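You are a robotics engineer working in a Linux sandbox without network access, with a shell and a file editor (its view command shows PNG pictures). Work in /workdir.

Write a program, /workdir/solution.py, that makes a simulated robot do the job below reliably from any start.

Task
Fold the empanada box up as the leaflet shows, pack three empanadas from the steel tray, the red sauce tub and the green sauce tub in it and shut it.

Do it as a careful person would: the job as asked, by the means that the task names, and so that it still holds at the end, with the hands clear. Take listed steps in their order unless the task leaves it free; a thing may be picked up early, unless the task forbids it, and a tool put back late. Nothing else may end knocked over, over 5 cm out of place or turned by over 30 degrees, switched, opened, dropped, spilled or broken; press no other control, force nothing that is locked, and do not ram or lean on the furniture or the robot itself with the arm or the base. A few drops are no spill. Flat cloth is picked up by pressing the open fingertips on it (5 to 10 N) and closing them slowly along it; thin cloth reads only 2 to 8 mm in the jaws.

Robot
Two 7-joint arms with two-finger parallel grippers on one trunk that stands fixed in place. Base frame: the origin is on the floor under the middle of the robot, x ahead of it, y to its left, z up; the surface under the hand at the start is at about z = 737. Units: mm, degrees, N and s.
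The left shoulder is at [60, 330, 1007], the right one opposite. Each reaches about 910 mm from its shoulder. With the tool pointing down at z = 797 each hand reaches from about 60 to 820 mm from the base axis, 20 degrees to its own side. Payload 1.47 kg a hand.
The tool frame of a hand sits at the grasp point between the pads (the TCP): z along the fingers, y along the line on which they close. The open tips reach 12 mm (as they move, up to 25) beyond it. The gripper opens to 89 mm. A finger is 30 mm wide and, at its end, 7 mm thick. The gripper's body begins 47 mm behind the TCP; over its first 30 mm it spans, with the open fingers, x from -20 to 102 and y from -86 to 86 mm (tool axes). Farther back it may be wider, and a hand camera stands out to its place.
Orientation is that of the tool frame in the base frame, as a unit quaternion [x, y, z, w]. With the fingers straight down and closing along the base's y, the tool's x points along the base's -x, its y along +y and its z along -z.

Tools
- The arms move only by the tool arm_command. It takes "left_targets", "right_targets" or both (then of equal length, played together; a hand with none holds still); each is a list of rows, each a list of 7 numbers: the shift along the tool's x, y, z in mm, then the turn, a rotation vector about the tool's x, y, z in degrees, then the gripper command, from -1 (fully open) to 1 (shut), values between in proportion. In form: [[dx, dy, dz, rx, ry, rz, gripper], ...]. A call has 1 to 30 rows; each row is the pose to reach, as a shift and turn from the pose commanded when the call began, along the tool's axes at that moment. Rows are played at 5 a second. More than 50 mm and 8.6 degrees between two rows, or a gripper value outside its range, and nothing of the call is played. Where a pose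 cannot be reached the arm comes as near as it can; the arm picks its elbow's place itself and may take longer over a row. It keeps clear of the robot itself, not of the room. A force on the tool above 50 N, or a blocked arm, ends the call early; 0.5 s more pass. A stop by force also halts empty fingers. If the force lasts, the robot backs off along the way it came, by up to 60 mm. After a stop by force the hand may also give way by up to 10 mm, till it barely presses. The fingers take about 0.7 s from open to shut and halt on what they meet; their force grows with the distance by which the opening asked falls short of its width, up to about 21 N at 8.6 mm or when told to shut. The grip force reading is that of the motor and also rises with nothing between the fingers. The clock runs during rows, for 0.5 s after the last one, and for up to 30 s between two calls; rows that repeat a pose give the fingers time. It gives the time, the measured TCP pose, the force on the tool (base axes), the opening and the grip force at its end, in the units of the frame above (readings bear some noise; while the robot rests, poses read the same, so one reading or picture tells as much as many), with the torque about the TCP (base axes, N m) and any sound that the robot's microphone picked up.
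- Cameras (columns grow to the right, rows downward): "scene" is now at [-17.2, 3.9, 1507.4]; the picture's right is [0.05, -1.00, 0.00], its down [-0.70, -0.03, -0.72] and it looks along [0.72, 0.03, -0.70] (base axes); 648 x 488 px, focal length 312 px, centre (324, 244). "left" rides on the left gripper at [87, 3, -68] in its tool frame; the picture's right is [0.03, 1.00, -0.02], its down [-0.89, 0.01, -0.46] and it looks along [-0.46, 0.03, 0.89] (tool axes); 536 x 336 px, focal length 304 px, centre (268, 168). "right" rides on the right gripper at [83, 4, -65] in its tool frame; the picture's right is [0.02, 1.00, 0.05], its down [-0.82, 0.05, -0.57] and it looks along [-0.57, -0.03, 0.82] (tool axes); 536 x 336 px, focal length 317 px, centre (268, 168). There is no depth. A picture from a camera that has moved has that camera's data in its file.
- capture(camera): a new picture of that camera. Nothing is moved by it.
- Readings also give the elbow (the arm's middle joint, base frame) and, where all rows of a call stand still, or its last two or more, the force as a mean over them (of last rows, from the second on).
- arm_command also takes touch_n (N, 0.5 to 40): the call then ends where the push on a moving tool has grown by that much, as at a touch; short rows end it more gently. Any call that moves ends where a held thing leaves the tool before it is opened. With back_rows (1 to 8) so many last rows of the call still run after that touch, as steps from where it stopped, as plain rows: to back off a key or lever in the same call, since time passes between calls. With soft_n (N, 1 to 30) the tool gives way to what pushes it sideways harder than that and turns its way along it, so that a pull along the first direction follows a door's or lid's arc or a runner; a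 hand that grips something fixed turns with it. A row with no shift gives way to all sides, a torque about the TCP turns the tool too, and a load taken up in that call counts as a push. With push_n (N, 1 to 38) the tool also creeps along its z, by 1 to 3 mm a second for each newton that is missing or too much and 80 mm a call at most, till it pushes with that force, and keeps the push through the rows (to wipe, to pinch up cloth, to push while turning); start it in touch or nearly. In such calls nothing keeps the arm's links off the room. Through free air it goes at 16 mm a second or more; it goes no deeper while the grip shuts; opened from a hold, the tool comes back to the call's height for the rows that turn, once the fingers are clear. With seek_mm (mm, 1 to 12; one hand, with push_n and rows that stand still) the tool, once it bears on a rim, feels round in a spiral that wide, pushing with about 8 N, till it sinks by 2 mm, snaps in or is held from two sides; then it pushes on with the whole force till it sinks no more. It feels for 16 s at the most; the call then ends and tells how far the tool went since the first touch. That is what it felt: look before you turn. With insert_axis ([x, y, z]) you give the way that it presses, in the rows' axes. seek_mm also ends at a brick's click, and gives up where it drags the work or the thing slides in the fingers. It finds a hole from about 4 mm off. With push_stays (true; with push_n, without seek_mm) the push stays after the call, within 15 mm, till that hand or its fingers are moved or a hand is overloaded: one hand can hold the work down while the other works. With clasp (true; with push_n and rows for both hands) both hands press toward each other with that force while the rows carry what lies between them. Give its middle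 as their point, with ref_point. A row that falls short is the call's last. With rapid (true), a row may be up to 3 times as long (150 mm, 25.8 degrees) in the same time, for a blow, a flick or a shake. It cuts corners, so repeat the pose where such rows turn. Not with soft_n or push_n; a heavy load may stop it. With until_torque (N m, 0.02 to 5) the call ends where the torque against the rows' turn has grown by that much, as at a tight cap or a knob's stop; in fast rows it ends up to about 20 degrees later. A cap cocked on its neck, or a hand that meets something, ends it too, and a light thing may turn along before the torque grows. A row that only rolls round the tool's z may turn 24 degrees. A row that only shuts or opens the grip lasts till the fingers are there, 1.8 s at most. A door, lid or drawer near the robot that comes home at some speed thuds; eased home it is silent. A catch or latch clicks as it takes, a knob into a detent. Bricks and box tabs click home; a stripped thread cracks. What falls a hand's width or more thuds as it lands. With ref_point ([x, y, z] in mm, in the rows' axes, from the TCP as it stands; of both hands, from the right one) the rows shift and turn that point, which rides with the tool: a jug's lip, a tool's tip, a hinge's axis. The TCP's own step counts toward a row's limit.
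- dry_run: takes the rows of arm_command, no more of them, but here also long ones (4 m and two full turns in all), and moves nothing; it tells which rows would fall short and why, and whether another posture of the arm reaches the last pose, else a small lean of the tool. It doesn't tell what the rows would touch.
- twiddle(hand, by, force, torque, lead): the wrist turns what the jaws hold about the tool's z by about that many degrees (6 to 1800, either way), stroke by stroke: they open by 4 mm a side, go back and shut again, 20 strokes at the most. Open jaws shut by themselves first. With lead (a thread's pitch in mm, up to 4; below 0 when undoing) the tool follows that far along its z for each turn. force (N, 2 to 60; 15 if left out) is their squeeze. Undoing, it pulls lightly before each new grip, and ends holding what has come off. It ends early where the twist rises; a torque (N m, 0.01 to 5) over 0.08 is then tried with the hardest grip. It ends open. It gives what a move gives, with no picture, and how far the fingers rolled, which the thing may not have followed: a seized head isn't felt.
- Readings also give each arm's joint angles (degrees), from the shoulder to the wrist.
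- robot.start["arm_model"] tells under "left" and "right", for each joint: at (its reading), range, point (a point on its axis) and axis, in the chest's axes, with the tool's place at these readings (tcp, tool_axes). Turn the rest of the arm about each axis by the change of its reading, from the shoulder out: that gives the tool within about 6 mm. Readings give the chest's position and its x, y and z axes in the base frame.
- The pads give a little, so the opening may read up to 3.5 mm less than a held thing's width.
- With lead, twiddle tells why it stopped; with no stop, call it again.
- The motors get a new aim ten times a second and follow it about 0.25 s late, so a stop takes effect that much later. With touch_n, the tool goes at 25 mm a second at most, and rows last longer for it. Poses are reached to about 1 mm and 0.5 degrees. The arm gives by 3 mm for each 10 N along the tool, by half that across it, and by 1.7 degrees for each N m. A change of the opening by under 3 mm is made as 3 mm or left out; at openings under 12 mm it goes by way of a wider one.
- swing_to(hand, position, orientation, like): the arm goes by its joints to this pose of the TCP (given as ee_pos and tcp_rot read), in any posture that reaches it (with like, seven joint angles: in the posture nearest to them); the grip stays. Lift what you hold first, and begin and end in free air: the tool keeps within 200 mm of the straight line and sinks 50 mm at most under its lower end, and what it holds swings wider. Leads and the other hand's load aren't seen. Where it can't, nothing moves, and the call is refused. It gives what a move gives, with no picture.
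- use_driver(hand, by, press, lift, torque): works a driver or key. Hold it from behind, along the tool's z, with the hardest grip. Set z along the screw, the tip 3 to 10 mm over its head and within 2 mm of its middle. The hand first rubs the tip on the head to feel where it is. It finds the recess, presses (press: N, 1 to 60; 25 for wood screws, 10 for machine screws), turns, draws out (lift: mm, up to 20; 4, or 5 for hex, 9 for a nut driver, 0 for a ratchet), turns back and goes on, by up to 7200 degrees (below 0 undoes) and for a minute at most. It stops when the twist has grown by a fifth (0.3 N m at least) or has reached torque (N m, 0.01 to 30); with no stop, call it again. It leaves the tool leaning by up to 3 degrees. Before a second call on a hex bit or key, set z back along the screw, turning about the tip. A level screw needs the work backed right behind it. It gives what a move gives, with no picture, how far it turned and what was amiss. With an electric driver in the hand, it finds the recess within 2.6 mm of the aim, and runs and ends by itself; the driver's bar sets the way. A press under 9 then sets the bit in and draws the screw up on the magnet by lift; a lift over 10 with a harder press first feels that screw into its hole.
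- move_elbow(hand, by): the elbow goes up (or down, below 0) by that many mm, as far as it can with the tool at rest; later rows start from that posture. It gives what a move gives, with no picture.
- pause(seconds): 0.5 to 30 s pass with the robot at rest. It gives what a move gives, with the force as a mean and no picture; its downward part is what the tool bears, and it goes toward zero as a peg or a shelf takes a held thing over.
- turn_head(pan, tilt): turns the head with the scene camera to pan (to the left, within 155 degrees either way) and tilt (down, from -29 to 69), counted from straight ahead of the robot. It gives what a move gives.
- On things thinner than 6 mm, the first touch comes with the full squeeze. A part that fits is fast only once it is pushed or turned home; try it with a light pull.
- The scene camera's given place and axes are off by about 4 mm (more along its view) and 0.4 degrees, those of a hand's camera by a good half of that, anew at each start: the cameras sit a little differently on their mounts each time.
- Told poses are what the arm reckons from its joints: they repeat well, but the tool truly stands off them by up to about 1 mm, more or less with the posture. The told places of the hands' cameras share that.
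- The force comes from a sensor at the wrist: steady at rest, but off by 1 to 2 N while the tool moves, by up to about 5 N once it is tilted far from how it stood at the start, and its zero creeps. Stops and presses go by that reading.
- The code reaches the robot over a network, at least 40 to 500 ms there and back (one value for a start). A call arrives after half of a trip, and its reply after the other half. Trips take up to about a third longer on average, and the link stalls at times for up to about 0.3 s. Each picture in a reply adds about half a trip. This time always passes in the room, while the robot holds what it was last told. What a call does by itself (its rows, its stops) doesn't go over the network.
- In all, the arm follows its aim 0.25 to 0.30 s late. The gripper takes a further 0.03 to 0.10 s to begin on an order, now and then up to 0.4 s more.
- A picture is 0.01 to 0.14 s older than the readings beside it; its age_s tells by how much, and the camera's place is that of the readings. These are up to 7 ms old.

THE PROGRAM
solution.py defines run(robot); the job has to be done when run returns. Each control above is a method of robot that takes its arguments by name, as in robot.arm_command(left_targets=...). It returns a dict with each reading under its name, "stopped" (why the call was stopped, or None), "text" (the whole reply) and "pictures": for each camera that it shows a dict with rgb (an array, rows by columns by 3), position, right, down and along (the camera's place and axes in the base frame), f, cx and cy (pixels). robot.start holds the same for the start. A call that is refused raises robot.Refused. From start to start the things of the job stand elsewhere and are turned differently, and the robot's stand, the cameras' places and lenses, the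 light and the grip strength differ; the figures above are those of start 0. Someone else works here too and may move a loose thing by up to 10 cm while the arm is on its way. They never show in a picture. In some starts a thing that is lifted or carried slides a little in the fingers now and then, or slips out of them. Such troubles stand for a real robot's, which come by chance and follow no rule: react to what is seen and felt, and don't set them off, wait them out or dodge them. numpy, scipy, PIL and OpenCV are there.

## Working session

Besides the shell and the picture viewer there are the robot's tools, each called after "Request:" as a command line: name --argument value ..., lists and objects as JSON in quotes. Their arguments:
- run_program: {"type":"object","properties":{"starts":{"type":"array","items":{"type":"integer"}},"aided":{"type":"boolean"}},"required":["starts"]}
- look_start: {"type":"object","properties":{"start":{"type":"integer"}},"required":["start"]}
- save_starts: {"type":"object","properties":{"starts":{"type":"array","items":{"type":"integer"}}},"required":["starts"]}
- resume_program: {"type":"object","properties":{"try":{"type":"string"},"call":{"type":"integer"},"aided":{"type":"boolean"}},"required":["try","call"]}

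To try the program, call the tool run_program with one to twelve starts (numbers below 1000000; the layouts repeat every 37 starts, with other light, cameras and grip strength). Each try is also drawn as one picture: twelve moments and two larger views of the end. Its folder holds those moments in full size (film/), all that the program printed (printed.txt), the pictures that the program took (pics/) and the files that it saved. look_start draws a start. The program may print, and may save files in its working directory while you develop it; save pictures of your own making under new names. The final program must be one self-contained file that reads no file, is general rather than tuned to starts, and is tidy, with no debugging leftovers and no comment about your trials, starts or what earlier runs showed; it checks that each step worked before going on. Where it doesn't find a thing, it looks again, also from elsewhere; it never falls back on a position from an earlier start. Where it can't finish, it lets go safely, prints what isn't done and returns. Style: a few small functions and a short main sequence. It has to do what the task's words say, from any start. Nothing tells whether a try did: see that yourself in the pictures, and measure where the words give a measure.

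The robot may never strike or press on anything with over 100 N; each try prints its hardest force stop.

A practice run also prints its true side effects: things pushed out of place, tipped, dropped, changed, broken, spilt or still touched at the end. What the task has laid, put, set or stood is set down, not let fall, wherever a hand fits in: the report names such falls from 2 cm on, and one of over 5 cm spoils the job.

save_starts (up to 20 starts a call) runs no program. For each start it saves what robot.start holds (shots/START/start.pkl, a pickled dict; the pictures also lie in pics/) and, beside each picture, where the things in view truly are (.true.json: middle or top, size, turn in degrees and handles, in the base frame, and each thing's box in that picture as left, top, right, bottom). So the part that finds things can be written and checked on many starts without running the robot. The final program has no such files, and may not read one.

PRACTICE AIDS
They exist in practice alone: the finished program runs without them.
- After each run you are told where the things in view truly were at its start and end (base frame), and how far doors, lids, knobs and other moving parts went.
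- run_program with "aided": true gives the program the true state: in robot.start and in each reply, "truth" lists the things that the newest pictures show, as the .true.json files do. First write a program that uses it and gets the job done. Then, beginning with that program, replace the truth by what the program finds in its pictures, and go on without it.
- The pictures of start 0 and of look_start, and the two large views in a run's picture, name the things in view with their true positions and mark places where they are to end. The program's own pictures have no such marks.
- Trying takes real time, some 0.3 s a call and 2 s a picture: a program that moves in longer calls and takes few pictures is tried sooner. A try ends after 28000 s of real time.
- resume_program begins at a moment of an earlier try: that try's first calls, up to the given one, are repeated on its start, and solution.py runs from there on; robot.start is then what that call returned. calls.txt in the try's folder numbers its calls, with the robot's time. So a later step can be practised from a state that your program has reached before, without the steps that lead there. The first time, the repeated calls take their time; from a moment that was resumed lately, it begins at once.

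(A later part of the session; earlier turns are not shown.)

```bash
cd /workdir && ls src dev && wc -l src/*.py && cat src/a_core.py src/f_main.py
```

```text
dev:
dbg.py
dry.py
ed.py
exp.py
full.py
last.sh
layouts.pkl
lib0.py
mk.sh
mont.py
off.py
ortho.py
pics.sh
rect.py
res.py
t_find.py
t_leaf.py
t_shape.py
t_swing.py
trays.py

src:
a_core.py
b_sight.py
c_find.py
d_fold.py
e_pack.py
f_main.py
  303 src/a_core.py
  213 src/b_sight.py
  215 src/c_find.py
  367 src/d_fold.py
  176 src/e_pack.py
   19 src/f_main.py
 1293 total
"""Folds the empanada box, packs it and shuts it.

Box frame: origin on the table under the middle of the base, x toward the far side wall,
y toward the lid, z up. Units: mm, degrees, N.
"""
import re
from contextlib import contextmanager, suppress

import cv2
import numpy as np
from scipy.spatial.transform import Rotation

X, Y, Z = np.eye(3)
OPEN = 89.0          # widest gap of the jaws
HALF_FINGER = 15.0   # half the width of a finger
CARD = 2.2           # thickness of the card
SHOULDER = {'left': np.array([60., 330., 1007.]), 'right': np.array([60., -330., 1007.])}
SIDES = {-1: 'near', 1: 'far'}
TABLE = 737.0        # rough height of the table, until it has been touched
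PLATFORM = 160.0     # how far the robot's own platform reaches ahead
TUB_HEIGHT = 30.0
FOOD = ('empanada', 'empanada', 'empanada', 'red tub', 'green tub')
TRAY_CORNERS = np.array([(-1, -1, 0), (1, -1, 0), (1, 1, 0), (-1, 1, 0)]) * (152., 94., 0.)
SET = 0.59           # share of a bend that a crease keeps
LINKED = {'front': {'top': 1, 'inner': 1}, 'back': {'lid': 0.9},   # creases that bend along with another
          'near side': {'near front ear': -0.2, 'near back ear': -0.2}}
PLACE = dict(x=15, y=15, yaw=4)
SIZE = dict(W=15, D=15, H=4)


class Failed(Exception):
    """A step could not be done."""


# ---------------------------------------------------------------- geometry

def vec(*values):
    return np.array(values, float)


def unit(v):
    return v / np.linalg.norm(v)


def sind(angle):
    return np.sin(np.radians(angle))


def cosd(angle):
    return np.cos(np.radians(angle))


def wrap(angle):
    return (angle + 180) % 360 - 180


def heading(v):
    return np.degrees(np.arctan2(v[1], v[0]))


def rot(axis, angle):
    return cv2.Rodrigues(unit(axis) * np.radians(angle))[0]


def rotvec(R):
    return Rotation.from_matrix(R).as_rotvec(degrees=True)


def upright(camera, lean=0.0, toward=X):
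    """Tool axes: fingers down, the camera on the given side, the wrist leant toward a direction."""
    camera = unit(camera)
    return rot(np.cross(Z, toward), lean) @ np.column_stack([camera, np.cross(camera, Z), -Z])


def yaw_and_tilt(R):
    """Splits tool axes into the camera's heading and the turn that leans the tool from upright."""
    axis = np.cross(-Z, R[:, 2])
    size = np.linalg.norm(axis)
    tilt = axis / max(size, 1e-9) * np.arctan2(size, -R[2, 2])
    return heading(Rotation.from_rotvec(-tilt).apply(R[:, 0])), tilt


def tip(gap=0.0, x=0.0, y=0.0):
    """A point level with the fingertips, in the tool frame; the tips advance as the jaws shut."""
    return vec(x, y, np.sqrt(55 ** 2 - (gap / 2 - 9) ** 2) - 30.1)


class Frame:
    """An origin and axes in the robot's base frame."""

    def __init__(self, origin, yaw, pitch=0.0):
        self.origin, self.yaw, self.pitch = np.array(origin, float), yaw, pitch

    @property
    def axes(self):
        return rot(Z, self.yaw) @ rot(X, self.pitch)

    def pitched(self, angle, y):
        """This frame tipped about the line across it at y."""
        return Frame(self.world(y * Y - rot(X, angle) @ Y * y), self.yaw, self.pitch + angle)

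    def world(self, p):
        return self.origin + np.asarray(p) @ self.axes.T

    def local(self, p):
        return (np.asarray(p) - self.origin) @ self.axes

    def pose(self, p, R, gap=0.0, point=None):
        """The waypoint that brings a point of the tool (by default, between the tips) to p."""
        point = tip(gap) if point is None else point
        return self.world(p - R @ point), self.axes @ R, gap


# ---------------------------------------------------------------- arms

def ask(robot, control, **arguments):
    try:
        return getattr(robot, control)(**arguments)
    except robot.Refused as refusal:
        raise Failed(f'{control} was refused: {refusal}') from None


class Hand:
    """One arm, moved through waypoints (position, axes, gap) in the base frame."""

    def __init__(self, robot, side):
        self.robot, self.side, self.reply = robot, side, robot.start
        self.p, self.R = self.measured()
        self.gap, self.holds, self.pushed, self.clicks = min(self.opening(), OPEN), None, False, 0
        camera = robot.start['pictures'][side]
        self.lens = self.R.T @ (camera['position'] - self.p)
        self.squint = np.degrees(np.arccos(self.R[:, 2] @ camera['along']))

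    def read(self, name):
        return np.array(self.reply[f'{self.side}_{name}'], float)

    def measured(self):
        return self.read('ee_pos'), Rotation.from_quat(self.read('tcp_rot')).as_matrix()

    def opening(self):
        return float(self.read('finger_gap'))

    def steps(self, waypoints, step, turn):
        p0, R0, gap0 = self.p, self.R, self.gap
        for p, R, gap in waypoints:
            swing = rotvec(R0.T @ R)
            count = int(np.ceil(max(1e-6, np.linalg.norm(p - p0) / step, np.linalg.norm(swing) / turn)))
            for t in np.arange(1, count + 1) / count:
                yield (p0 + t * (p - p0), R0 @ Rotation.from_rotvec(t * swing, degrees=True).as_matrix(),
                       gap0 + t * (gap - gap0))
            p0, R0, gap0 = p, R, gap

    def rows(self, waypoints):
        return {f'{self.side}_targets': [
            [*(self.R.T @ (p - self.p)).tolist(), *rotvec(self.R.T @ R).tolist(),
             float(np.clip(1 - 2 * gap / OPEN, -1, 1))] for p, R, gap in waypoints]}

    def arrive(self, reply, waypoint, pushed):
        """Notes where a call has left the hand; returns why it is not at the waypoint, or None."""
        self.reply = reply
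        self.clicks += (reply.get('heard') or '').count('click')
        self.p, self.R, self.gap = waypoint
        p, R = self.measured()
        why = reply['stopped']
        sprung, self.pushed = pushed or self.pushed, pushed
        if not sprung and (np.linalg.norm(p - self.p) > 15 or np.linalg.norm(rotvec(R.T @ self.R)) > 6):
            why = why or 'it fell short'
        if why or sprung:
            self.p, self.R = p, R
        return why

    def move(self, *waypoints, step=40.0, turn=8.0, **options):
        """Plays the waypoints; with touch_n, tells whether a touch ended the move."""
        todo = list(self.steps(waypoints, step, turn))
        while todo:
            part = todo[:20]
            why = self.arrive(ask(self.robot, 'arm_command', **self.rows(part), **options), part[-1], 'push_n' in options)
            if not why:
                todo = todo[20:]
            elif 'left the tool' in why and not self.holds:
                row = re.search(r'row (\d+)', why)
                todo = todo[max(1, int(row[1]) - 1) if row else 19:]
            elif 'touch_n' in options and 'as much as was asked' in why:
                return True
            else:
                raise Failed(f'the {self.side} hand could not go on: {why}')
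        return False

    def shift(self, by, gap=None, **options):
        return self.move((self.p + by, self.R, self.gap if gap is None else gap), **options)

    def dwell(self):
        """Holds still while a bent crease sets."""
        self.reply = self.robot.pause(seconds=7)

    def pinch(self, panel, thickest=4.0):
        """Shuts the jaws on a panel and makes sure that it is between them."""
        self.shift(0, 0)
        if not 0.3 < self.opening() < thickest:
            raise Failed(f'the {self.side} hand did not get hold of the {panel}')
        self.holds = panel

    def release(self, by=30.0, back=70.0):
        """Opens the jaws and draws the fingers straight back."""
        self.holds = None
        self.shift(0, min(self.opening() + by, OPEN))
        self.shift(-back * self.R[:, 2], step=14)

    def stretch(self, p):
        return np.linalg.norm((p - SHOULDER[self.side])[:2])

    def wrist_roll(self, p, R):
        """How far the wrist is from the middle of its range at this pose."""
        return wrap(yaw_and_tilt(R)[0] - heading(p - 247 * R[:, 2] - SHOULDER[self.side]))

    def route(self, waypoint, height):
        """The way up to the height and over the waypoint, rolling in the direction that the wrist allows."""
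        p, R, gap = waypoint
        ends = []
        for q, axes in ((self.p, self.R), (p, R)):
            (yaw, tilt), roll = yaw_and_tilt(axes), self.wrist_roll(q, axes)
            ends.append(np.r_[q[:2], max(q[2], height), wrap(yaw - roll) + roll, tilt])
        route = [(e[:3], Rotation.from_rotvec(e[4:]).as_matrix() @ upright(rot(Z, e[3]) @ X), gap)
                 for e in np.linspace(*ends, 2 + int(abs(ends[1][3] - ends[0][3]) // 64))]
        return [(*route[0][:2], self.gap), *route[1:]]

    def travel(self, waypoint, height):
        self.move(*self.route(waypoint, height))
        self.p, self.R = self.measured()
        self.move(waypoint, step=30)

    def hover(self, point, distance, turn=0.0):
        """Brings the camera straight above a point, with the jaws open and out of its way."""
        side = rot(Z, heading(point - SHOULDER[self.side]) + turn) @ X
        R = upright(side, self.squint - 6, -side)
        p = point + distance * Z - R @ self.lens
        self.travel((p, R, OPEN), min(p[2], TABLE + 190))

    def park(self):
        """Goes aside, and there takes a posture in which all joints are far from their stops."""
        aside = 35 * np.sign(SHOULDER[self.side][1])
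        p, R = SHOULDER[self.side] + rot(Z, aside) @ vec(400, 0, 110), upright(rot(Z, aside) @ X)
        with suppress(Failed):
            self.move(*self.route((p, R, OPEN), TABLE + 190))
        with suppress(Failed):
            self.reply = ask(self.robot, 'swing_to', hand=self.side, like=[-100 - aside, 38, 130, 110, -27, 92, 30],
                             position=p.tolist(), orientation=Rotation.from_matrix(R).as_quat().tolist())
        self.p, self.R = self.measured()

    def touch_down(self, depth, force=3.0):
        """Sinks until it touches something."""
        if not self.shift(-depth * Z, step=2.5, touch_n=force):
            raise Failed(f'the {self.side} hand felt nothing under it')

    def press(self, force, slide=0):
        """Pushes straight down with this force, which stays on while the other hand works."""
        way = [(self.p + slide * t, self.R, self.gap) for t in np.arange(1, 9) / 8]
        self.move(*way, push_n=force, push_stays=True, insert_axis=(-self.R[2]).tolist())


class Rig:
    """The two hands and the three cameras, with what has been learned about the cameras."""

    def __init__(self, robot):
        self.robot = robot
        self.hands = self.left, self.right = Hand(robot, 'left'), Hand(robot, 'right')
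        self.error = {name: np.zeros(6) for name in ('scene', 'left', 'right')}
        self.white = {}

    def view(self, name):
        picture = self.robot.capture(camera=name)['pictures'][name]
        return View(picture, name, self.error[name], {hand.side: hand.reply for hand in self.hands})

    def slide(self, left_way, right_way, force):
        """Plays two lists of closely spaced waypoints side by side, both hands pressing down."""
        for k in range(0, len(left_way), 20):
            ways = left_way[k:k + 20], right_way[k:k + 20]
            reply = ask(self.robot, 'arm_command', **self.left.rows(ways[0]), **self.right.rows(ways[1]),
                        push_n=force, insert_axis=(-self.left.R[2]).tolist())
            if any([hand.arrive(reply, way[-1], True) for hand, way in zip(self.hands, ways)]):
                return

    @contextmanager
    def attempt(self):
        """Frees the hands if the step within goes wrong, so that it can be tried again."""
        try:
            yield
        except Failed as trouble:
            print(f'Trying again: {trouble}.')
            self.let_go()

    def let_go(self):
        """Frees and parks both hands; food that is still held is set down first."""
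        for hand in (self.right, self.left):
            with suppress(Failed):
                if hand.holds in FOOD and hand.opening() > hand.gap + 0.8:
                    hand.touch_down(hand.p[2] - TABLE, 2)
            with suppress(Failed):
                hand.release(10, 70 * (hand.p[2] < TABLE + 260))
        for hand in self.hands:
            hand.park()


# ---------------------------------------------------------------- the job

def run(robot):
    rig, undone = Rig(robot), 'folded, packed or shut'
    try:
        box, scene = measure_blank(rig)
        table = find_table_edge(scene, box)
        tray = look_for_tray(rig, scene, box, table)
        bring_to_edge(rig, box, table, tray)
        fold_walls(rig, box)
        bring_to_tray(rig, box, table, tray)
        fold_lid(rig, box)
        undone = 'packed or shut'
        pack(rig, box, tray)
        undone = 'shut'
        shut(rig, box)
    except Failed as trouble:
        print(f'The box is not {undone}: {trouble}.')
    rig.let_go()
```

```bash
cd /workdir && cat src/d_fold.py
```

```text
# ---------------------------------------------------------------- moving and holding the box

def drag_flat(rig, box, table, *goals):
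    """Slides the flat blank through the goal frames under one fingertip of each hand."""
    def ease(hand, spot):
        """The finger has to stay over the table and within reach."""
        points = [frame.world(spot) for frame in (box, *goals)]
        return min(min(table.local(p)[0] - 30, 720 - hand.stretch(p), 40) for p in points) - abs(spot[0]) / 10

    for hand, y, away in ((rig.left, box.D + box.H, Y), (rig.right, -box.D / 2 - box.H / 2, -Y)):
        spot = max((vec(x, y, 12) for x in range(-75, 76, 15)), key=lambda spot: ease(hand, spot))
        hand.travel(box.pose(spot, upright(-away, 20, away), 0, tip(0, -HALF_FINGER)), box.origin[2] + 90)
        hand.touch_down(20)
    places = [np.r_[box.origin, box.yaw]] * 4
    for goal in goals:
        way = np.r_[goal.origin, goal.yaw] - places[-1]
        count = 2 + int(max(np.linalg.norm(way[:3]) / 6, abs(way[3]) / 1.2))
        places += list(places[-1] + np.linspace(0, way, count)[1:])
    rig.slide(*[[Frame(place[:3], place[3]).pose(box.local(hand.p), box.axes.T @ hand.R, 0, 0 * Z) for place in places]
                for hand in rig.hands], 7)
    box.origin, box.yaw = goals[-1].origin.copy(), goals[-1].yaw
    for hand in rig.hands:
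        hand.shift(8 * Z, step=4)


def clear_of_tray(table, tray, box, ahead):
    """How far along the table's edge the box must stay, if it reaches this far ahead of its middle."""
    rim = table.local(tray.world(np.linspace(TRAY_CORNERS, np.roll(TRAY_CORNERS, 1, 0), 30).reshape(-1, 3)))
    return rim[rim[:, 0] < box.W + 2 * box.H + 20, 1].max(initial=-300) + ahead + 20


def bring_to_edge(rig, box, table, tray):
    """Lays the blank along the table's edge, so that a finger can get under its near side."""
    def spare_reach(y):
        """The left wrist must keep off its shoulder, the right one near enough to its own."""
        left, right = table.world([(box.H - 20, y + 220, 210), (box.H - 20 + box.W / 2, y - box.D / 2, 285)])
        return min(np.linalg.norm(left - SHOULDER['left']) - 280, 705 - np.linalg.norm(right - SHOULDER['right']))

    along = max(clear_of_tray(table, tray, box, box.D / 2 + 2 * box.H + 7), max(range(120, 400, 10), key=spare_reach))
    room = table.world(vec(0, along - 60, 0))[0] - PLATFORM
    overhang = np.clip(room - 30, 14, 22)
    goal = Frame(table.world(vec(box.W / 2 + box.H - overhang, along, 0)), table.yaw)
    for _ in range(5):
        x, y, _ = table.local(box.origin)
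        hook = -table.local(box.world(vec(-box.W / 2 - box.H, 30 - box.D / 2, 0)))[0]
        if abs(hook - overhang) < 6 and abs(box.yaw - table.yaw) < 3.5 and -15 < y - along < 30:
            return
        by_way_of = (Frame(table.world(vec(x, along, 0)), box.yaw) if y < along - 15
                     else Frame(goal.world((y - along) * Y), goal.yaw))
        with rig.attempt():
            drag_flat(rig, box, table, by_way_of, goal)
        survey(rig, rig.right, box, -40)
    raise Failed("the blank did not come to the table's edge")


def pin(hand, box):
    """Holds the blank down by its base with the shut fingers."""
    hand.travel(box.pose(vec(10, box.D / 2 - 40, 12), upright(X, 15, Y)), box.origin[2] + 100)
    hand.touch_down(20)
    hand.press(30)
    for _ in range(4):
        force = hand.read('wrist_force')
        if np.linalg.norm(force[:2]) < 4 and force[2] > 22:
            break
        hand.press(30, 0.55 * force * vec(1, 1, 0))


def side_hold(box, side, end=1):
    """Where and how a hand grips a side wall from the back (end 1) or from the front (end -1)."""
    return vec(side * box.W / 2, 30 * end, box.H - 27), upright(-end * Y, 45, end * Y)


def front_hold(box):
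    """Where and how the right hand grips the rolled front wall."""
    return vec(0, 2.5 - box.D / 2, 14), upright(X)


def hold(hand, box, wall, grip, thickest=4):
    if hand.holds != wall:
        if hand.holds:
            hand.release()
        hand.travel(box.pose(*grip, 46, tip()), box.origin[2] + 115)
        hand.pinch(wall, thickest)


def hold_side(hand, box, side):
    hold(hand, box, f'{SIDES[side]} side', side_hold(box, side, 1 if hand.side == 'left' else -1))


def hold_front(right, box):
    hold(right, box, 'front wall', front_hold(box), 8)


def tip_back(left, box, side, start, end):
    """Tips the blank, held by a side wall, about the lid's crease."""
    hold_side(left, box, side)
    left.move(*[box.pitched(-angle, box.D / 2 + box.H).pose(*side_hold(box, side))
                for angle in np.linspace(start, end, 11)])


def carry(rig, box, table, tray, *wrists):
    """Carries the box as near to the right arm as lets the left wrist reach these points of the box frame."""
    def merit(frame):
        left = np.linalg.norm(frame.world([(0, box.D / 2 + 130, 290), *wrists]) - SHOULDER['left'], axis=1)
        spare = min(*(left - 290), *(670 - left), 700 - rig.right.stretch(frame.world(-box.D / 2 * Y)), 25)
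        return spare - (rig.right.stretch(frame.origin) + abs(frame.yaw - table.yaw)) / 10

    nearest = max(clear_of_tray(table, tray, box, box.D / 2 + 25), table.local(vec(450, 70, 0))[1])
    goal = max((Frame(table.world(vec(box.W / 2 + x, nearest + y, 0)), table.yaw + turn)
                for x in (20, 45, 70) for y in range(0, 300, 15) for turn in range(-12, 19, 6)), key=merit)
    hold_front(rig.right, box)
    rig.right.move(*[frame.pitched(angle, -box.D / 2).pose(*front_hold(box))
                     for frame, angle in ((box, 8), (goal, 8), (goal, 0))], step=8, turn=2)
    box.origin, box.yaw = goal.origin, goal.yaw
    survey(rig, rig.left, box, 80, 440)


# ---------------------------------------------------------------- the leaflet's steps

def fold_near_side(rig, box, overbend):
    """The left hand pins the base; one pad of the right hand lifts the overhanging side and lays it over."""
    right, R, gap = rig.right, rot(X, 20) @ upright(Y, 18, -X), 70
    rig.left.park()
    pin(rig.left, box)
    survey(rig, right, box, -90)

    def pad(angle, off=0):
        along, inward = rot(Y, angle) @ -X, rot(Y, angle) @ Z
        p = along * (box.H - 3) + 12 * (R[:, 2] if R[:, 2] @ inward < 0 else -along)
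        return box.pose(vec(-box.W / 2, 30 - box.D / 2, 0) + p + off, R, gap, tip(gap, 0, -gap / 2))

    start = max(box.angle['near side'] - 30, 0)
    right.travel(pad(start, vec(-10, 0, 25)), box.origin[2] + 120)
    right.shift(-25 * Z, step=8)
    right.move(pad(start), step=3)
    right.move(*[pad(angle) for angle in np.r_[start:40:3, np.linspace(max(start, 40), overbend, 15)]])
    right.dwell()
    right.move(*[pad(angle) for angle in np.linspace(overbend, 55, 12)])
    right.shift(80 * Z)
    rig.left.shift(30 * Z, step=10)


def roll_panel(hand, frame, crease, axis, spot, R, start, overbend):
    """Pinches a panel at a spot, rolls it about its crease, waits for the crease to set and lets go."""
    def holding(angle, gap=0.0):
        return frame.pose(crease + rot(axis, angle) @ spot, rot(axis, angle) @ R, gap, tip())

    hand.move(holding(start, hand.gap), step=15)
    hand.pinch('panel')
    hand.move(*[holding(angle) for angle in np.linspace(start, overbend, 30)])
    hand.dwell()
    hand.move(*[holding(angle) for angle in np.linspace(overbend, 0.62 * overbend, 12)])
    hand.release()


def approach(hand, frame, crease, axis, spot, R, start, height):
    """Brings the open jaws in line with a panel, just short of it."""
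    turn = rot(axis, start)
    hand.travel(frame.pose(crease + turn @ (spot - 60 * R[:, 2]), turn @ R, 56), height)


def fold_far_side(rig, box, overbend):
    """With the blank tipped up, the right hand takes the far side by its front ear and rolls it over."""
    hinge = (box.pitched(-21, box.D / 2 + box.H), vec(box.W / 2, 0, 1), -Y,
             vec(box.H - 16, -box.D / 2 - 25, 0), upright(X, 90, -Y), box.angle['far side'])
    approach(rig.right, *hinge, box.origin[2] + 190)
    tip_back(rig.left, box, -1, 0, 21)
    roll_panel(rig.right, *hinge, overbend + 4)
    tip_back(rig.left, box, -1, 21, 0)


def fold_ear(rig, box, overbend, side, end):
    """One finger sweeps the ear inward while the other backs the side wall."""
    if end < 0:
        hold_side(rig.left, box, side)
    else:
        hold_front(rig.right, box)
    hand, corner = rig.right if end < 0 else rig.left, vec(side * box.W / 2, end * (box.D / 2 - CARD), 28)

    def finger(angle, wide=0):
        inward = 44 * sind(angle) + 1 - wide
        gap = max(inward + 2, 13)
        return box.pose(corner + vec(-side * inward, end * 44 * cosd(angle), 0), upright(-end * Y, 35, end * Y), gap,
                        tip(gap, HALF_FINGER, side * end * gap / 2))

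    hand.travel(finger(-45, 35), box.origin[2] + 130)
    hand.move(*[finger(angle) for angle in np.linspace(45, overbend, 14)], step=9)
    hand.dwell()
    hand.move(*[finger(angle) for angle in np.linspace(overbend, 60, 8)])
    hand.shift(70 * Z, step=20)


def raise_front(rig, box):
    """Gets the back of a finger under the front wall, stands it up and tips its inner part over the ears."""
    right, H, r = rig.right, box.H, 2 * box.H - 12

    def pusher(y, z, lean=25, gap=H - 6):
        return box.pose(vec(0, y - box.D / 2, z), upright(X, lean, -Y), gap, tip(gap, 0, -gap / 2 - 7))

    right.travel(pusher(-2 * H - 15, 56, 45, 0), box.origin[2] + 160)
    tip_back(rig.left, box, 1, 0, 15)
    right.move(pusher(-2 * H + 24, 56, 45, 0), step=10)
    tip_back(rig.left, box, 1, 15, 0)
    way = [pusher(-r * cosd(a), r * sind(a), np.interp(a, (50, 90), (45, 25)), np.interp(a, (50, 90), (0, H - 6)))
           for a in range(42, 91, 6)]
    right.move(*way, *[pusher(3 + (H - 9) * cosd(a), H + 2 + (H - 18) * sind(a)) for a in range(90, -1, -15)], step=8)


def roll_front(rig, box, _):
    """Rolls the front wall over the ears and pinches its foot home."""
    right, H = rig.right, box.H

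    def closer(angle, off=0):
        """One pad backs the front wall, the other draws the inner wall in."""
        r, lean = H - np.interp(angle, (0, 60), (15, 10)), np.interp(angle, (0, 60), (25, 0))
        gap = (5 + r * cosd(angle)) / cosd(lean)
        return box.pose(vec(0, 4 + r * cosd(angle) - box.D / 2, H + 3 - r * sind(angle)) + off,
                        upright(X, lean, -Y), gap, tip(gap, 0, -gap / 2))

    def foot(gap, lean=0):
        return box.pose(vec(0, -1 - box.D / 2, 7), upright(X, lean, -Y), gap, tip(gap, 0, max(gap, 7) / 2))

    if box.angle['front'] < 30:
        raise_front(rig, box)
    else:
        hold_side(rig.left, box, 1)
        right.travel(closer(0, vec(0, -50, 20)), box.origin[2] + 150)
    right.move(*[closer(angle) for angle in range(10, 61, 10)], foot(24), foot(14), step=8)
    right.move(foot(0), foot(0), foot(0), foot(0, 5), foot(0), turn=2)
    right.pinch('front wall', 8.5)
    right.dwell()
    right.release()


def seat_tabs(rig, box):
    """Presses on the rolled wall until both tabs have clicked into their slots."""
    right = rig.right
    for x, force in ((0, 10), (-50, 18), (50, 18), (0, 30)):
        right.travel(box.pose(vec(x, 3.5 - box.D / 2, box.H + 16), upright(X, 15, -X)), box.origin[2] + 110)
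        right.touch_down(22)
        right.press(force)
        right.shift(40 * Z, step=10)
        if right.clicks + rig.left.clicks >= 2:
            box.angle.update({name: 90.0 for name, angle in box.angle.items() if angle > 45})
            return rig.left.release()
    raise Failed('the tabs did not click home')


def on_lid(box, angle, far):
    """A point of the lid's middle line, with the back wall upright and the lid bent by the angle."""
    return vec(0, box.D / 2 + 1, box.H + 3) + rot(X, angle) @ Z * far


def span(box, front, back):
    """The waypoint that puts the two fingertips on two points of the box's middle plane."""
    line = back - front
    return box.pose((front + back) / 2, upright(X, heading(line[1:]), -Y), np.linalg.norm(line))


def straddle(box, angle, off=0.0):
    """One finger on the back wall, the other on the lid."""
    low = np.interp(angle, (36, 90), (14, 24))
    far = np.sqrt(80 ** 2 - (low * sind(angle)) ** 2) - low * cosd(angle)
    return span(box, on_lid(box, angle, far) + off * Y, on_lid(box, 0, -low) + off * Y)


def behind(box, angle, far):
    """The backs of the shut fingers on an arc round the back wall's crease."""
    return box.pose(box.D / 2 * Y + rot(X, angle) @ Y * far, upright(X, 45, Y), 0, tip(0, 0, 7))


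def stand_back_up(left, box, length):
    """Lifts the lid from behind and pushes the back wall upright."""
    left.move(*[behind(box, angle, length - np.interp(angle, (45, 80), (18, 50))) for angle in range(19, 85, 5)],
              straddle(box, 28, 45), straddle(box, 28), step=11)


def block_front(right, box):
    """Sets the shut fingers before the front wall, so that the box cannot slide."""
    stop = box.pose(vec(0, -box.D / 2 - 2, box.H - 12), upright(X, 55, -Y), 0, tip(0, 0, -7))
    right.travel((stop[0] - 25 * box.axes[:, 1], *stop[1:]), box.origin[2] + 130)
    right.move(stop, step=8)


def raise_back(rig, box, _):
    """Tips the box to get a finger under the lid, then creases back wall and lid; an uncreased lid sinks back."""
    (left, right), length = rig.hands, box.D + 2 * box.H - 13
    tipped = [box.pitched(angle, -box.D / 2).pose(*front_hold(box)) for angle in np.linspace(0, 25, 11)]
    bend = [straddle(box, angle) for angle in range(36, 73, 3)]
    left.park()
    left.travel(behind(box, 17, length + 40), box.origin[2] + 150)
    hold_front(right, box)
    right.move(*tipped)
    left.move(behind(box, 19, length - 18), step=10)
    right.move(*tipped[::-1])
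    stand_back_up(left, box, length)
    right.release(20, 55)
    block_front(right, box)
    left.move(*bend)
    left.dwell()
    left.move(*bend[::-1], straddle(box, 36, 130), step=7)


def lid_frame(box):
    """Origin on the lid's crease, y along the lid, z out of its inner face."""
    return Frame(box.panels()['lid'][1], box.yaw, box.angle['back'] + box.angle['lid'])


def fold_wing(rig, box, overbend, side):
    """Takes a wing by its front end and rolls it over onto the lid."""
    hinge = (lid_frame(box), vec(side * (box.W / 2 - 4), box.D - 47, 0), -side * Y, side * (box.H - 10) * X,
             upright(X, 90, Y), box.angle[f'{SIDES[side]} wing'])
    hold_front(rig.right, box)
    rig.left.park()
    approach(rig.left, *hinge, box.origin[2] + 340)
    roll_panel(rig.left, *hinge, overbend + 5)


def fold_flap(rig, box, overbend):
    """Takes the flap by its edge and folds it in; it must stay springy, to hold the lid shut."""
    hinge = lid_frame(box), vec(25, box.D - 7, 0), X, (box.H - 30) * Y, upright(X, 90, Y), box.angle['flap']
    hold_side(rig.right, box, -1)
    rig.left.park()
    approach(rig.left, *hinge, box.origin[2] + 340)
    roll_panel(rig.left, *hinge, overbend + 3)


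def fold(rig, box, name, aim, action, *args):
    """Bends a crease past its aim, so that it springs back to it, and looks whether it has."""
    on_lid = name in ('back', 'flap') or 'wing' in name
    hand, y, distance = ((rig.left, 80, 440) if on_lid else (rig.left, 60, 340) if 'back' in name
                         else (rig.right, -70, 310))
    overbend = aim / SET
    for slack in (6, 8, 10, 15):
        with rig.attempt():
            action(rig, box, overbend, *args)
            box.bend(name, aim)
        survey(rig, hand, box, y, distance, (name, 'flap') if 'wing' in name else (name,))
        if box.angle[name] > aim - slack:
            return
        if box.angle[name] > 0.8 * aim:
            overbend = min(overbend * aim / box.angle[name], 160)
    raise Failed(f'the {name} did not stay folded')


def fold_walls(rig, box):
    fold(rig, box, 'near side', 90, fold_near_side)
    fold(rig, box, 'far side', 85, fold_far_side)
    for side in (-1, 1):
        fold(rig, box, f'{SIDES[side]} front ear', 87, fold_ear, side, -1)
    fold(rig, box, 'front', 88, roll_front)
    seat_tabs(rig, box)
    fold(rig, box, 'near back ear', 90, fold_ear, -1, 1)


def fold_lid(rig, box, table, tray):
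    carry(rig, box, table, tray, (box.W / 2, box.D / 2 + 190, 230), (0, 1.5 * box.D + 2 * box.H + 190, 300))
    fold(rig, box, 'far back ear', 90, fold_ear, 1, 1)
    fold(rig, box, 'back', 38, raise_back)
    carry(rig, box, table, tray, *box.local(lid_frame(box).world([(s * (box.W / 2 + 42), 415, 0) for s in SIDES])))
    for side in (1, -1):
        fold(rig, box, f'{SIDES[side]} wing', 90, fold_wing, side)
    fold(rig, box, 'flap', 55, fold_flap)
    carry(rig, box, table, tray, (0, 1.5 * box.D + box.H + 200, 300))
    rig.right.release()
```

```bash
cd /workdir && cat src/e_pack.py src/b_sight.py
```

```text
# ---------------------------------------------------------------- packing

def food_under(rig, hand, spot, distance):
    """The empanadas and tubs that the hand's camera sees from above a spot."""
    with suppress(Failed):
        hand.hover(spot, distance)
    view, white = rig.view(hand.side), rig.white[hand.side]
    return [*find_empanadas(view, spot, white), *find_tubs(view, spot, white)]


def is_packed(box, item):
    return (abs(box.local(item.origin)[:2]) < vec(box.W, box.D) / 2 - 15).all()


def packed_food(rig, hand, box):
    return [item for item in food_under(rig, hand, box.world(vec(20, 15, CARD)), 328) if is_packed(box, item)]


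def distance(a, b):
    return np.linalg.norm(a.origin[:2] - b.origin[:2])


def finger_room(item, others, tray):
    """The free way beyond an item's two gripping faces, toward its -y and its +y."""
    rims = [other.rim() for other in others if distance(other, item) > 25]
    if item.kind == 'empanada':
        rims += list(tray.world(0.8 * np.linspace(TRAY_CORNERS, np.roll(TRAY_CORNERS, 1, 0), 30)))
    x, y, _ = item.local(np.vstack([np.empty((0, 3)), *rims])).T
    return [max((way * y)[(abs(x) < 19) & (way * y > 0)].min(initial=80) - item.width / 2, 0) for way in (-1, 1)]


def choose(rig, hand, box, tray, kind):
    """Finds the unpacked item of a kind that is easiest to grip, and the room beside it."""
    middle = tray.origin * vec(1, 1, 0) + (box.origin[2] + 4) * Z
    for offset in ((0, 0), (0, 150), (130, 0), (-130, 0), (0, -150)):
        items = [item for item in food_under(rig, hand, middle + vec(*offset, 0), 350) if not is_packed(box, item)]
        wanted = [item for item in items if item.kind == kind]
        if wanted:
            rough = max(wanted, key=lambda item: sum(finger_room(item, items, tray)))
            close = [item for item in food_under(rig, hand, rough.origin, 220) if not is_packed(box, item)]
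            others = close + [item for item in items if all(distance(item, seen) > 25 for seen in close)]
            for item in close:
                if item.kind == kind and distance(item, rough) < 25:
                    return item, others
    raise Failed(f'no {kind} was found')


def berth(box, item, packed):
    """Where an item is to lie: empanadas along the sides and the back, tubs in the room between them."""
    w, d, r = box.W / 2, box.D / 2, item.width / 2
    if item.kind == 'empanada':
        x, y = w - 16 - r, 17 + item.length / 2 - d
        spots = [Frame(box.world(p), box.yaw + yaw) for p, yaw in
                 ((vec(x, y, CARD), 90), (vec(-x, y, CARD), -90), (vec(0, d - 11 - r, CARD), 180))]
        return max(spots, key=lambda spot: min([60] + [distance(spot, other) for other in packed]))
    spots = box.world([(x, y, CARD) for x in np.linspace(r + 30 - w, w - r - 30, 25)
                       for y in np.linspace(r + 18 - d, d - r - 7, 35)])
    free = np.min([[-cv2.pointPolygonTest(other.rim()[:, :2].astype(np.float32), spot[:2], True) - r + 3
                    for spot in spots] for other in packed], 0)
    if item.kind != FOOD[-1]:
        apart = np.linalg.norm(spots[:, None] - spots, axis=2) - 2 * r
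        free = np.minimum(free, np.minimum(apart, free).max(1))
    return Frame(spots[free.argmax()], box.yaw + 90)


def take(hand, item, R, room):
    """Grips an item gently across its y; an empanada is first eased away from its neighbour."""
    tight = 1 if room[1] < room[0] else -1

    def jaws(near, far, z):
        """Pads this far beyond the item's tight and roomy faces, tips this high."""
        return item.pose(vec(0, tight * (near - far) / 2, z), R, item.width + near + far)

    way = [jaws(6, 6, 40), jaws(6, 6, 15)]
    draw = 0
    if item.kind == 'empanada':
        draw = max(min(18 - min(room), max(room) - 19), 0)
        first = np.clip((min(room) - 7) / 2, 0, 4)
        way = [jaws(first, draw + 4, z) for z in (40, 16)]
        if min(room) < 18:
            way += [jaws(near, draw + 4, z) for near, z in ((-3 - draw, 13), (first, 13), (first, 8), (-1 - draw, 7))]
        way += [jaws(3.5 - draw, draw + 4, 7)]
    hand.travel(way[0], item.origin[2] + 100)
    if hand.move(*way[1:], step=4, touch_n=3):
        raise Failed(f'a finger did not get down beside the {item.kind}')
    if item.kind == 'empanada':
        hand.touch_down(12, 2.5)
        hand.shift(2 * Z)
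    squeeze = 4 if item.kind == 'empanada' else 6
    hand.move((hand.p, hand.R, item.width - squeeze), (hand.p, hand.R, item.width - squeeze))
    for _ in range(3):
        if hand.read('grip_force') > 2.5 and hand.opening() > hand.gap + 1:
            hand.holds = item.kind
            hand.shift(35 * Z, step=9)
            return Frame(item.world(-tight * draw * Y), item.yaw)
        hand.shift(0, hand.gap - 3)
    raise Failed(f'the {item.kind} was not between the fingers')


def put(hand, box, item, held, grip, goal):
    """Sets the held item down; an empanada rim first, so that the knuckles lean away from the wall."""
    lean = -15 if item.kind == 'empanada' else 0
    p, R, gap = goal.pitched(lean, item.width / 2).pose(*grip, hand.gap, 0 * Z)
    hand.travel((p + 36 * Z, R, gap), box.origin[2] + box.H + 10 + grip[0][2])
    hand.touch_down(42, 2)
    hand.release(6, 60)


def pack(rig, box, tray):
    """Brings over what the box still lacks, looking into it after each item."""
    for hand in rig.hands:
        hand.park()
    hand = rig.left if rig.right.stretch(box.origin) > max(700, rig.left.stretch(tray.origin) + 70) else rig.right
    for _ in range(len(FOOD) + 7):
        survey(rig, hand, box, 15, 330)
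        packed = packed_food(rig, hand, box)
        kinds = [item.kind for item in packed]
        lacking = [kind for kind in FOOD if kinds.count(kind) < FOOD.count(kind)]
        if not lacking:
            return
        with rig.attempt():
            item, others = choose(rig, hand, box, tray, lacking[0])
            goal = berth(box, item, packed)
            ways = []
            for item.yaw in [item.yaw] if item.kind == 'empanada' else range(0, 360, 15):
                room = finger_room(item, others, tray)
                for R in (upright(X), upright(-X)):
                    roll = max(abs(hand.wrist_roll(*frame.pose(0, R)[:2])) for frame in (item, goal))
                    ways.append((min(*room, 25) - roll / 20, item.yaw, R, room))
            _, item.yaw, R, room = max(ways, key=lambda way: way[0])
            held = take(hand, item, R, room)
            put(hand, box, item, held, (held.local(hand.p - 35 * Z), R), goal)
    raise Failed(f'the box still lacks: {", ".join(sorted(set(lacking)))}')


# ---------------------------------------------------------------- shutting

def shut_lid(rig, box):
    """The left hand stands the back wall up and lowers the lid; the right hand tucks the flap in."""
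    (left, right), lid, flap = rig.hands, box.D - 6, box.H - 6

    def cup(height, inset):
        """One finger holds the lid's edge at this height over the walls, the other bends the flap."""
        angle = np.degrees(np.arccos(height / lid))
        edge = on_lid(box, angle, lid)
        down = np.sqrt(max((flap - 14) ** 2 - (edge[1] + box.D / 2 - inset) ** 2, 0))
        return span(box, vec(0, inset - box.D / 2, max(edge[2] - down, box.H + 11)), on_lid(box, angle, lid - 28))

    for hand in rig.hands:
        hand.park()
    block_front(right, box)
    left.travel(behind(box, 19, box.H + lid + 30), box.origin[2] + 300)
    stand_back_up(left, box, box.H + lid)
    left.move(*[straddle(box, angle) for angle in range(30, 73, 3)])
    right.shift(-50 * box.axes[:, 1])
    right.travel(cup(flap + 35, -22), box.origin[2] + box.H + 130)
    right.move(*[cup(*at) for at in ((flap + 12, -14), (flap + 12, -8), (flap + 12, 2), (flap + 12, 16), (flap, 15),
                                     (flap - 15, 11), (15, 6), (10, -15), (-1, -15))], step=5, turn=4)
    right.dwell()
    right.shift(50 * Z, step=8)
    left.release(0)
    left.park()


def shut(rig, box):
    """Shuts the lid until it stays down and hides the food."""
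    for _ in range(3):
        with rig.attempt():
            shut_lid(rig, box)
            box.angle.update(back=88.0, lid=92.0, flap=88.0)
        survey(rig, rig.right, box, -40, 330, ('lid',))
        if 84 < box.angle['lid'] < 104 and not packed_food(rig, rig.right, box):
            return
    raise Failed('the lid did not stay down')


# ---------------------------------------------------------------- pictures

class View:
    """A picture, its camera, and balls that cover the arms as they stood when it was taken."""

    def __init__(self, picture, name, error, readings):
        self.name, self.error, self.rgb = name, error, picture['rgb'].astype(np.float32)
        self.lab = cv2.GaussianBlur(cv2.cvtColor(self.rgb / 255, cv2.COLOR_RGB2Lab), (0, 0), 0.7)
        self.told = np.array(picture['position']), np.column_stack([picture[k] for k in ('right', 'down', 'along')])
        self.f, self.centre = picture['f'], vec(picture['cx'], picture['cy'])
        self.arms = np.vstack([arm_balls(readings[side], side, side != name) for side in SHOULDER])

    def camera(self):
        """Place and axes, corrected for the way the camera sits on its mount."""
        place, axes = self.told
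        return place + axes @ self.error[:3], axes @ Rotation.from_rotvec(self.error[3:], degrees=True).as_matrix()

    def project(self, points):
        place, axes = self.camera()
        seen = (points - place) @ axes
        return self.centre + self.f * seen[..., :2] / np.maximum(seen[..., 2:], 1)

    def locate(self, pixels, z):
        """The points at height z that these pixels show."""
        place, axes = self.camera()
        rays = np.insert((pixels - self.centre) / self.f, 2, 1, axis=-1) @ axes.T
        return place + rays * (z - place[2]) / rays[..., 2:]

    def shows(self, points):
        """Which points are in the picture and not behind an arm."""
        place = self.camera()[0]
        rays, balls = points - place, self.arms[:, :3] - place
        share = np.clip(rays @ balls.T / (rays ** 2).sum(1)[:, None], 0, 1)
        clear = np.linalg.norm(share[..., None] * rays[:, None] - balls, axis=2) > self.arms[:, 3]
        return clear.all(1) & (abs(self.project(points) - self.centre) < self.centre - 4).all(1)


def arm_balls(reply, side, whole):
    """Rows of centre and radius that cover the fingers of an arm, or all of it."""
    p, R = np.array(reply[side + '_ee_pos']), Rotation.from_quat(reply[side + '_tcp_rot']).as_matrix()
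    gap, elbow = reply[side + '_finger_gap'], reply[side + '_elbow']
    links = [(np.r_[p + R @ (tip(gap, x, y * (gap / 2 + 4)) - 5 * Z), 11],
              np.r_[p + R @ (tip(gap, x, y * (gap / 2 + 12)) - 55 * Z), 22]) for x in (-9, 9) for y in (-1, 1)]
    if whole:
        body, wrist = p - 90 * R[:, 2], p - 300 * R[:, 2]
        links += [(np.r_[body - 50 * R[:, 1], 48], np.r_[body + 50 * R[:, 1], 48]),
                  (np.r_[body, 30], np.r_[p + R @ vec(90, 0, -70), 35]), (np.r_[body, 55], np.r_[wrist, 70]),
                  (np.r_[wrist, 95], np.r_[elbow, 95]), (np.r_[elbow, 90], np.r_[SHOULDER[side], 90])]
    return np.vstack([np.linspace(*link, 7) for link in links])


def pick(image, pixels):
    """The picture's values at a grid of places."""
    return cv2.remap(image, (pixels - 0.5).astype(np.float32), None, cv2.INTER_LINEAR, borderMode=cv2.BORDER_REPLICATE)


# ---------------------------------------------------------------- the box as the cameras see it

class Box(Frame):
    """The box's frame, its width W, depth D and height H, and the angles of its creases."""

    def __init__(self, origin, yaw, scale=1.0):
        super().__init__(origin, yaw)
        self.W, self.D, self.H = scale * vec(212, 190, 54)
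        self.angle = {name: 0.0 for name, *_ in self.cut()}

    def cut(self):
        """Each panel: its name, its parent, its crease on the parent (middle, turn), corners and free edges."""
        w, d, e, H = self.W / 2, self.D / 2, self.D / 2 - CARD, self.H
        lid, low = self.D - 7, H - 6

        def plain(half, length, taper=0):
            return [(-half, 0), (half, 0), (half - taper, length), (taper - half, length)]

        def ear(way, length):
            return [(way * x, y) for x, y in ((1, 0), (H - 1, 0), (H - 1, length - 20), (H - 12, length), (1, length))]

        panels = [('front', 'base', (0, -d), 180, plain(w, H + 1.5), ()),
                  ('top', 'front', (0, H + 1.5), 0, plain(w - 2, 5), ()),
                  ('inner', 'top', (0, 5), 0, plain(w - 2, H - 1.4, 4), (1, 2, 3)),
                  ('back', 'base', (0, d), 0, plain(w, H), ()),
                  ('lid', 'back', (0, H), 0, plain(w - 4, lid), ()),
                  ('flap', 'lid', (0, lid), 0, plain(w - 8.5, low, 10), (1, 2, 3))]
        wing = ((4, 0), (lid - 3, 0), (lid - 22, low), (0.32 * lid, low), (0.17 * lid, 0.75 * low),
                (0.06 * lid, 0.38 * low))
        for s, name in SIDES.items():
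            panels += [(f'{name} side', 'base', (s * w, 0), -90 * s, plain(e, H), (2,)),
                       (f'{name} front ear', f'{name} side', (s * e, 0), -90 * s, ear(-s, 0.57 * w), (1, 2, 3)),
                       (f'{name} back ear', f'{name} side', (-s * e, 0), 90 * s, ear(s, min(H + 6, 60)), (1, 2, 3)),
                       (f'{name} wing', 'lid', (s * (w - 4), 0), -90 * s, [(-s * x, y) for x, y in wing], (1, 2, 3, 4))]
        return panels

    def panels(self):
        """Each panel's axes, origin, corners and free edges, in the base frame."""
        base = vec((-1, -1, 0), (1, -1, 0), (1, 1, 0), (-1, 1, 0)) * vec(self.W, self.D, 0) / 2
        placed = {'base': (self.axes, self.world(CARD / 2 * Z), self.world(base + CARD / 2 * Z), ())}
        for name, parent, at, turn, corners, free in self.cut():
            axes, origin = placed[parent][:2]
            axes, origin = axes @ rot(Z, turn) @ rot(X, self.angle[name]), origin + axes[:, :2] @ at
            placed[name] = axes, origin, origin + np.array(corners) @ axes[:, :2].T, free
        return placed

    def bend(self, name, angle):
        for crease, share in {name: 1.0, **LINKED.get(name, {})}.items():
            self.angle[crease] = share * angle

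    def nudge(self, name, by):
        if name in self.angle:
            self.angle[name] += by
        elif name in ('x', 'y', 'z'):
            self.origin['xyz'.index(name)] += by
        else:
            setattr(self, name, getattr(self, name) + by)


class Edges:
    """Marks along those creases and cut edges of the box that a picture shows."""

    def __init__(self, box, view):
        self.view, panels, eye = view, box.panels(), view.camera()[0]
        marks, first = [], 0
        for name, (axes, origin, corners, free) in panels.items():
            lift = axes[:, 2] * np.sign((eye - origin) @ axes[:, 2]) * CARD / 2
            flat = abs(box.angle.get(name, 0)) < 35
            hidden = name == 'base' or flat and name in ('top', 'inner')
            for k in free if hidden else (0, *free):
                j = (k + 1) % len(corners)
                count = max(1, int(np.linalg.norm(corners[j] - corners[k]) / 10))
                marks += [(name, first + k, first + j, (n + 0.5) / count, lift, k == 0 and flat) for n in range(count)]
            first += len(corners)
        self.name, self.start, self.end, self.share, self.lift, self.groove = map(np.array, zip(*marks))
        points = self.points(panels)
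        self.seen = view.shows(points)
        for axes, origin, corners, _ in panels.values():
            rays = points - eye
            share = (origin - eye) @ axes[:, 2] / (rays @ axes[:, 2] + 1e-9)
            turns = np.cross(np.roll(corners, -1, 0) - corners, (eye + share[:, None] * rays)[:, None] - corners)
            inside = abs(np.sign(turns @ axes[:, 2]).sum(1)) == len(corners)
            self.seen &= ~(inside & (share > 0) & ((1 - share) * np.linalg.norm(rays, axis=1) > 3))

    def points(self, panels, ahead=0.0):
        corners = np.vstack([panel[2] for panel in panels.values()])
        return corners[self.start] + (self.share + ahead)[:, None] * (corners[self.end] - corners[self.start]) + self.lift

    def search(self, panels, reach):
        """Looks for an edge up to reach mm from each mark: its pixel, the pixels per mm across it, and its worth."""
        view, points = self.view, self.points(panels)
        at = view.project(points)
        along = view.project(self.points(panels, 0.01)) - at
        along /= np.linalg.norm(along, axis=1, keepdims=True) + 1e-9
        scale = view.f / np.linalg.norm(points - view.camera()[0], axis=1, keepdims=True)
        across, spread = along[:, ::-1] * (1, -1), np.linspace(-1, 1, 41)
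        grid = at[:, None] + ((reach * scale + 1) * spread)[..., None] * across[:, None]

        def profile(aside):
            return np.mean([pick(view.lab, grid + (aside * across + k * scale * along)[:, None])
                            for k in (-4, -2, 0, 2, 4)], 0)

        step = np.linalg.norm((profile(1) - profile(-1)) * (1, 2, 2), axis=2)
        groove = (profile(1 + 3 * scale) + profile(-1 - 3 * scale) - 2 * profile(0))[..., 0]
        strength = np.where(self.groove[:, None], 2 * groove, step)
        peak = (strength >= np.roll(strength, 1, 1)) & (strength >= np.roll(strength, -1, 1)) & (abs(spread) < 1)
        clear = np.maximum(strength - 2, 0) * peak
        best = np.argmax(clear / (clear + 6) * np.exp(-spread ** 2), 1)
        rows = np.arange(len(at))
        return grid[rows, best], across / (0.5 + scale), np.minimum(clear[rows, best] / 4, 1) * self.seen


def fit(box, views, leeway, reaches=(12, 8, 5, 3, 2, 2), mounts=()):
    """Moves the model onto the edges in the pictures; returns the share of marks that found one.

    leeway names the box's values that may change, with their doubt; mounts lists camera errors to solve for too.
    """
    doubt = np.r_[list(leeway.values()), [3, 3, 3, 0.3, 0.3, 0.3] * len(mounts)]
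    total = np.zeros(len(doubt))

    def change(by):
        for name, amount in zip(leeway, by * doubt):
            box.nudge(name, amount)
        for error, amount in zip(mounts, (by * doubt)[len(leeway):].reshape(-1, 6)):
            error += amount

    for reach in reaches:
        edges = [Edges(box, view) for view in views]
        found, across, worth = map(np.concatenate, zip(*[e.search(box.panels(), reach) for e in edges]))

        def misfit(by):
            change(by)
            panels = box.panels()
            at = np.vstack([e.view.project(e.points(panels)) for e in edges])
            change(-by)
            return ((at - found) * across).sum(1)

        step = np.zeros(len(doubt))
        miss = misfit(step)
        slopes = np.column_stack([(misfit(by) - miss) / 0.01 for by in 0.01 * np.eye(len(doubt))])
        for tolerance in np.linspace(1, 0.25, 6) * reach:
            weighted = slopes.T * 0.3 * worth / (1 + ((miss + slopes @ step) / tolerance) ** 2)
            step = -np.linalg.solve(weighted @ slopes + np.eye(len(doubt)), weighted @ miss + total)
        change(step)
        total += step
    return (worth * (abs(miss) < 1.5)).sum() / max(1, sum(e.seen.sum() for e in edges))


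def swing(box, views, name):
    """Sets a crease to the angle at which the pictures show most of the box's edges."""
    def score(angle):
        box.bend(name, angle)
        return sum((e.search(box.panels(), 3)[2] - 0.6 * e.seen).sum() for e in [Edges(box, view) for view in views])

    box.bend(name, max(np.arange(-40., 121, 4), key=score))
```

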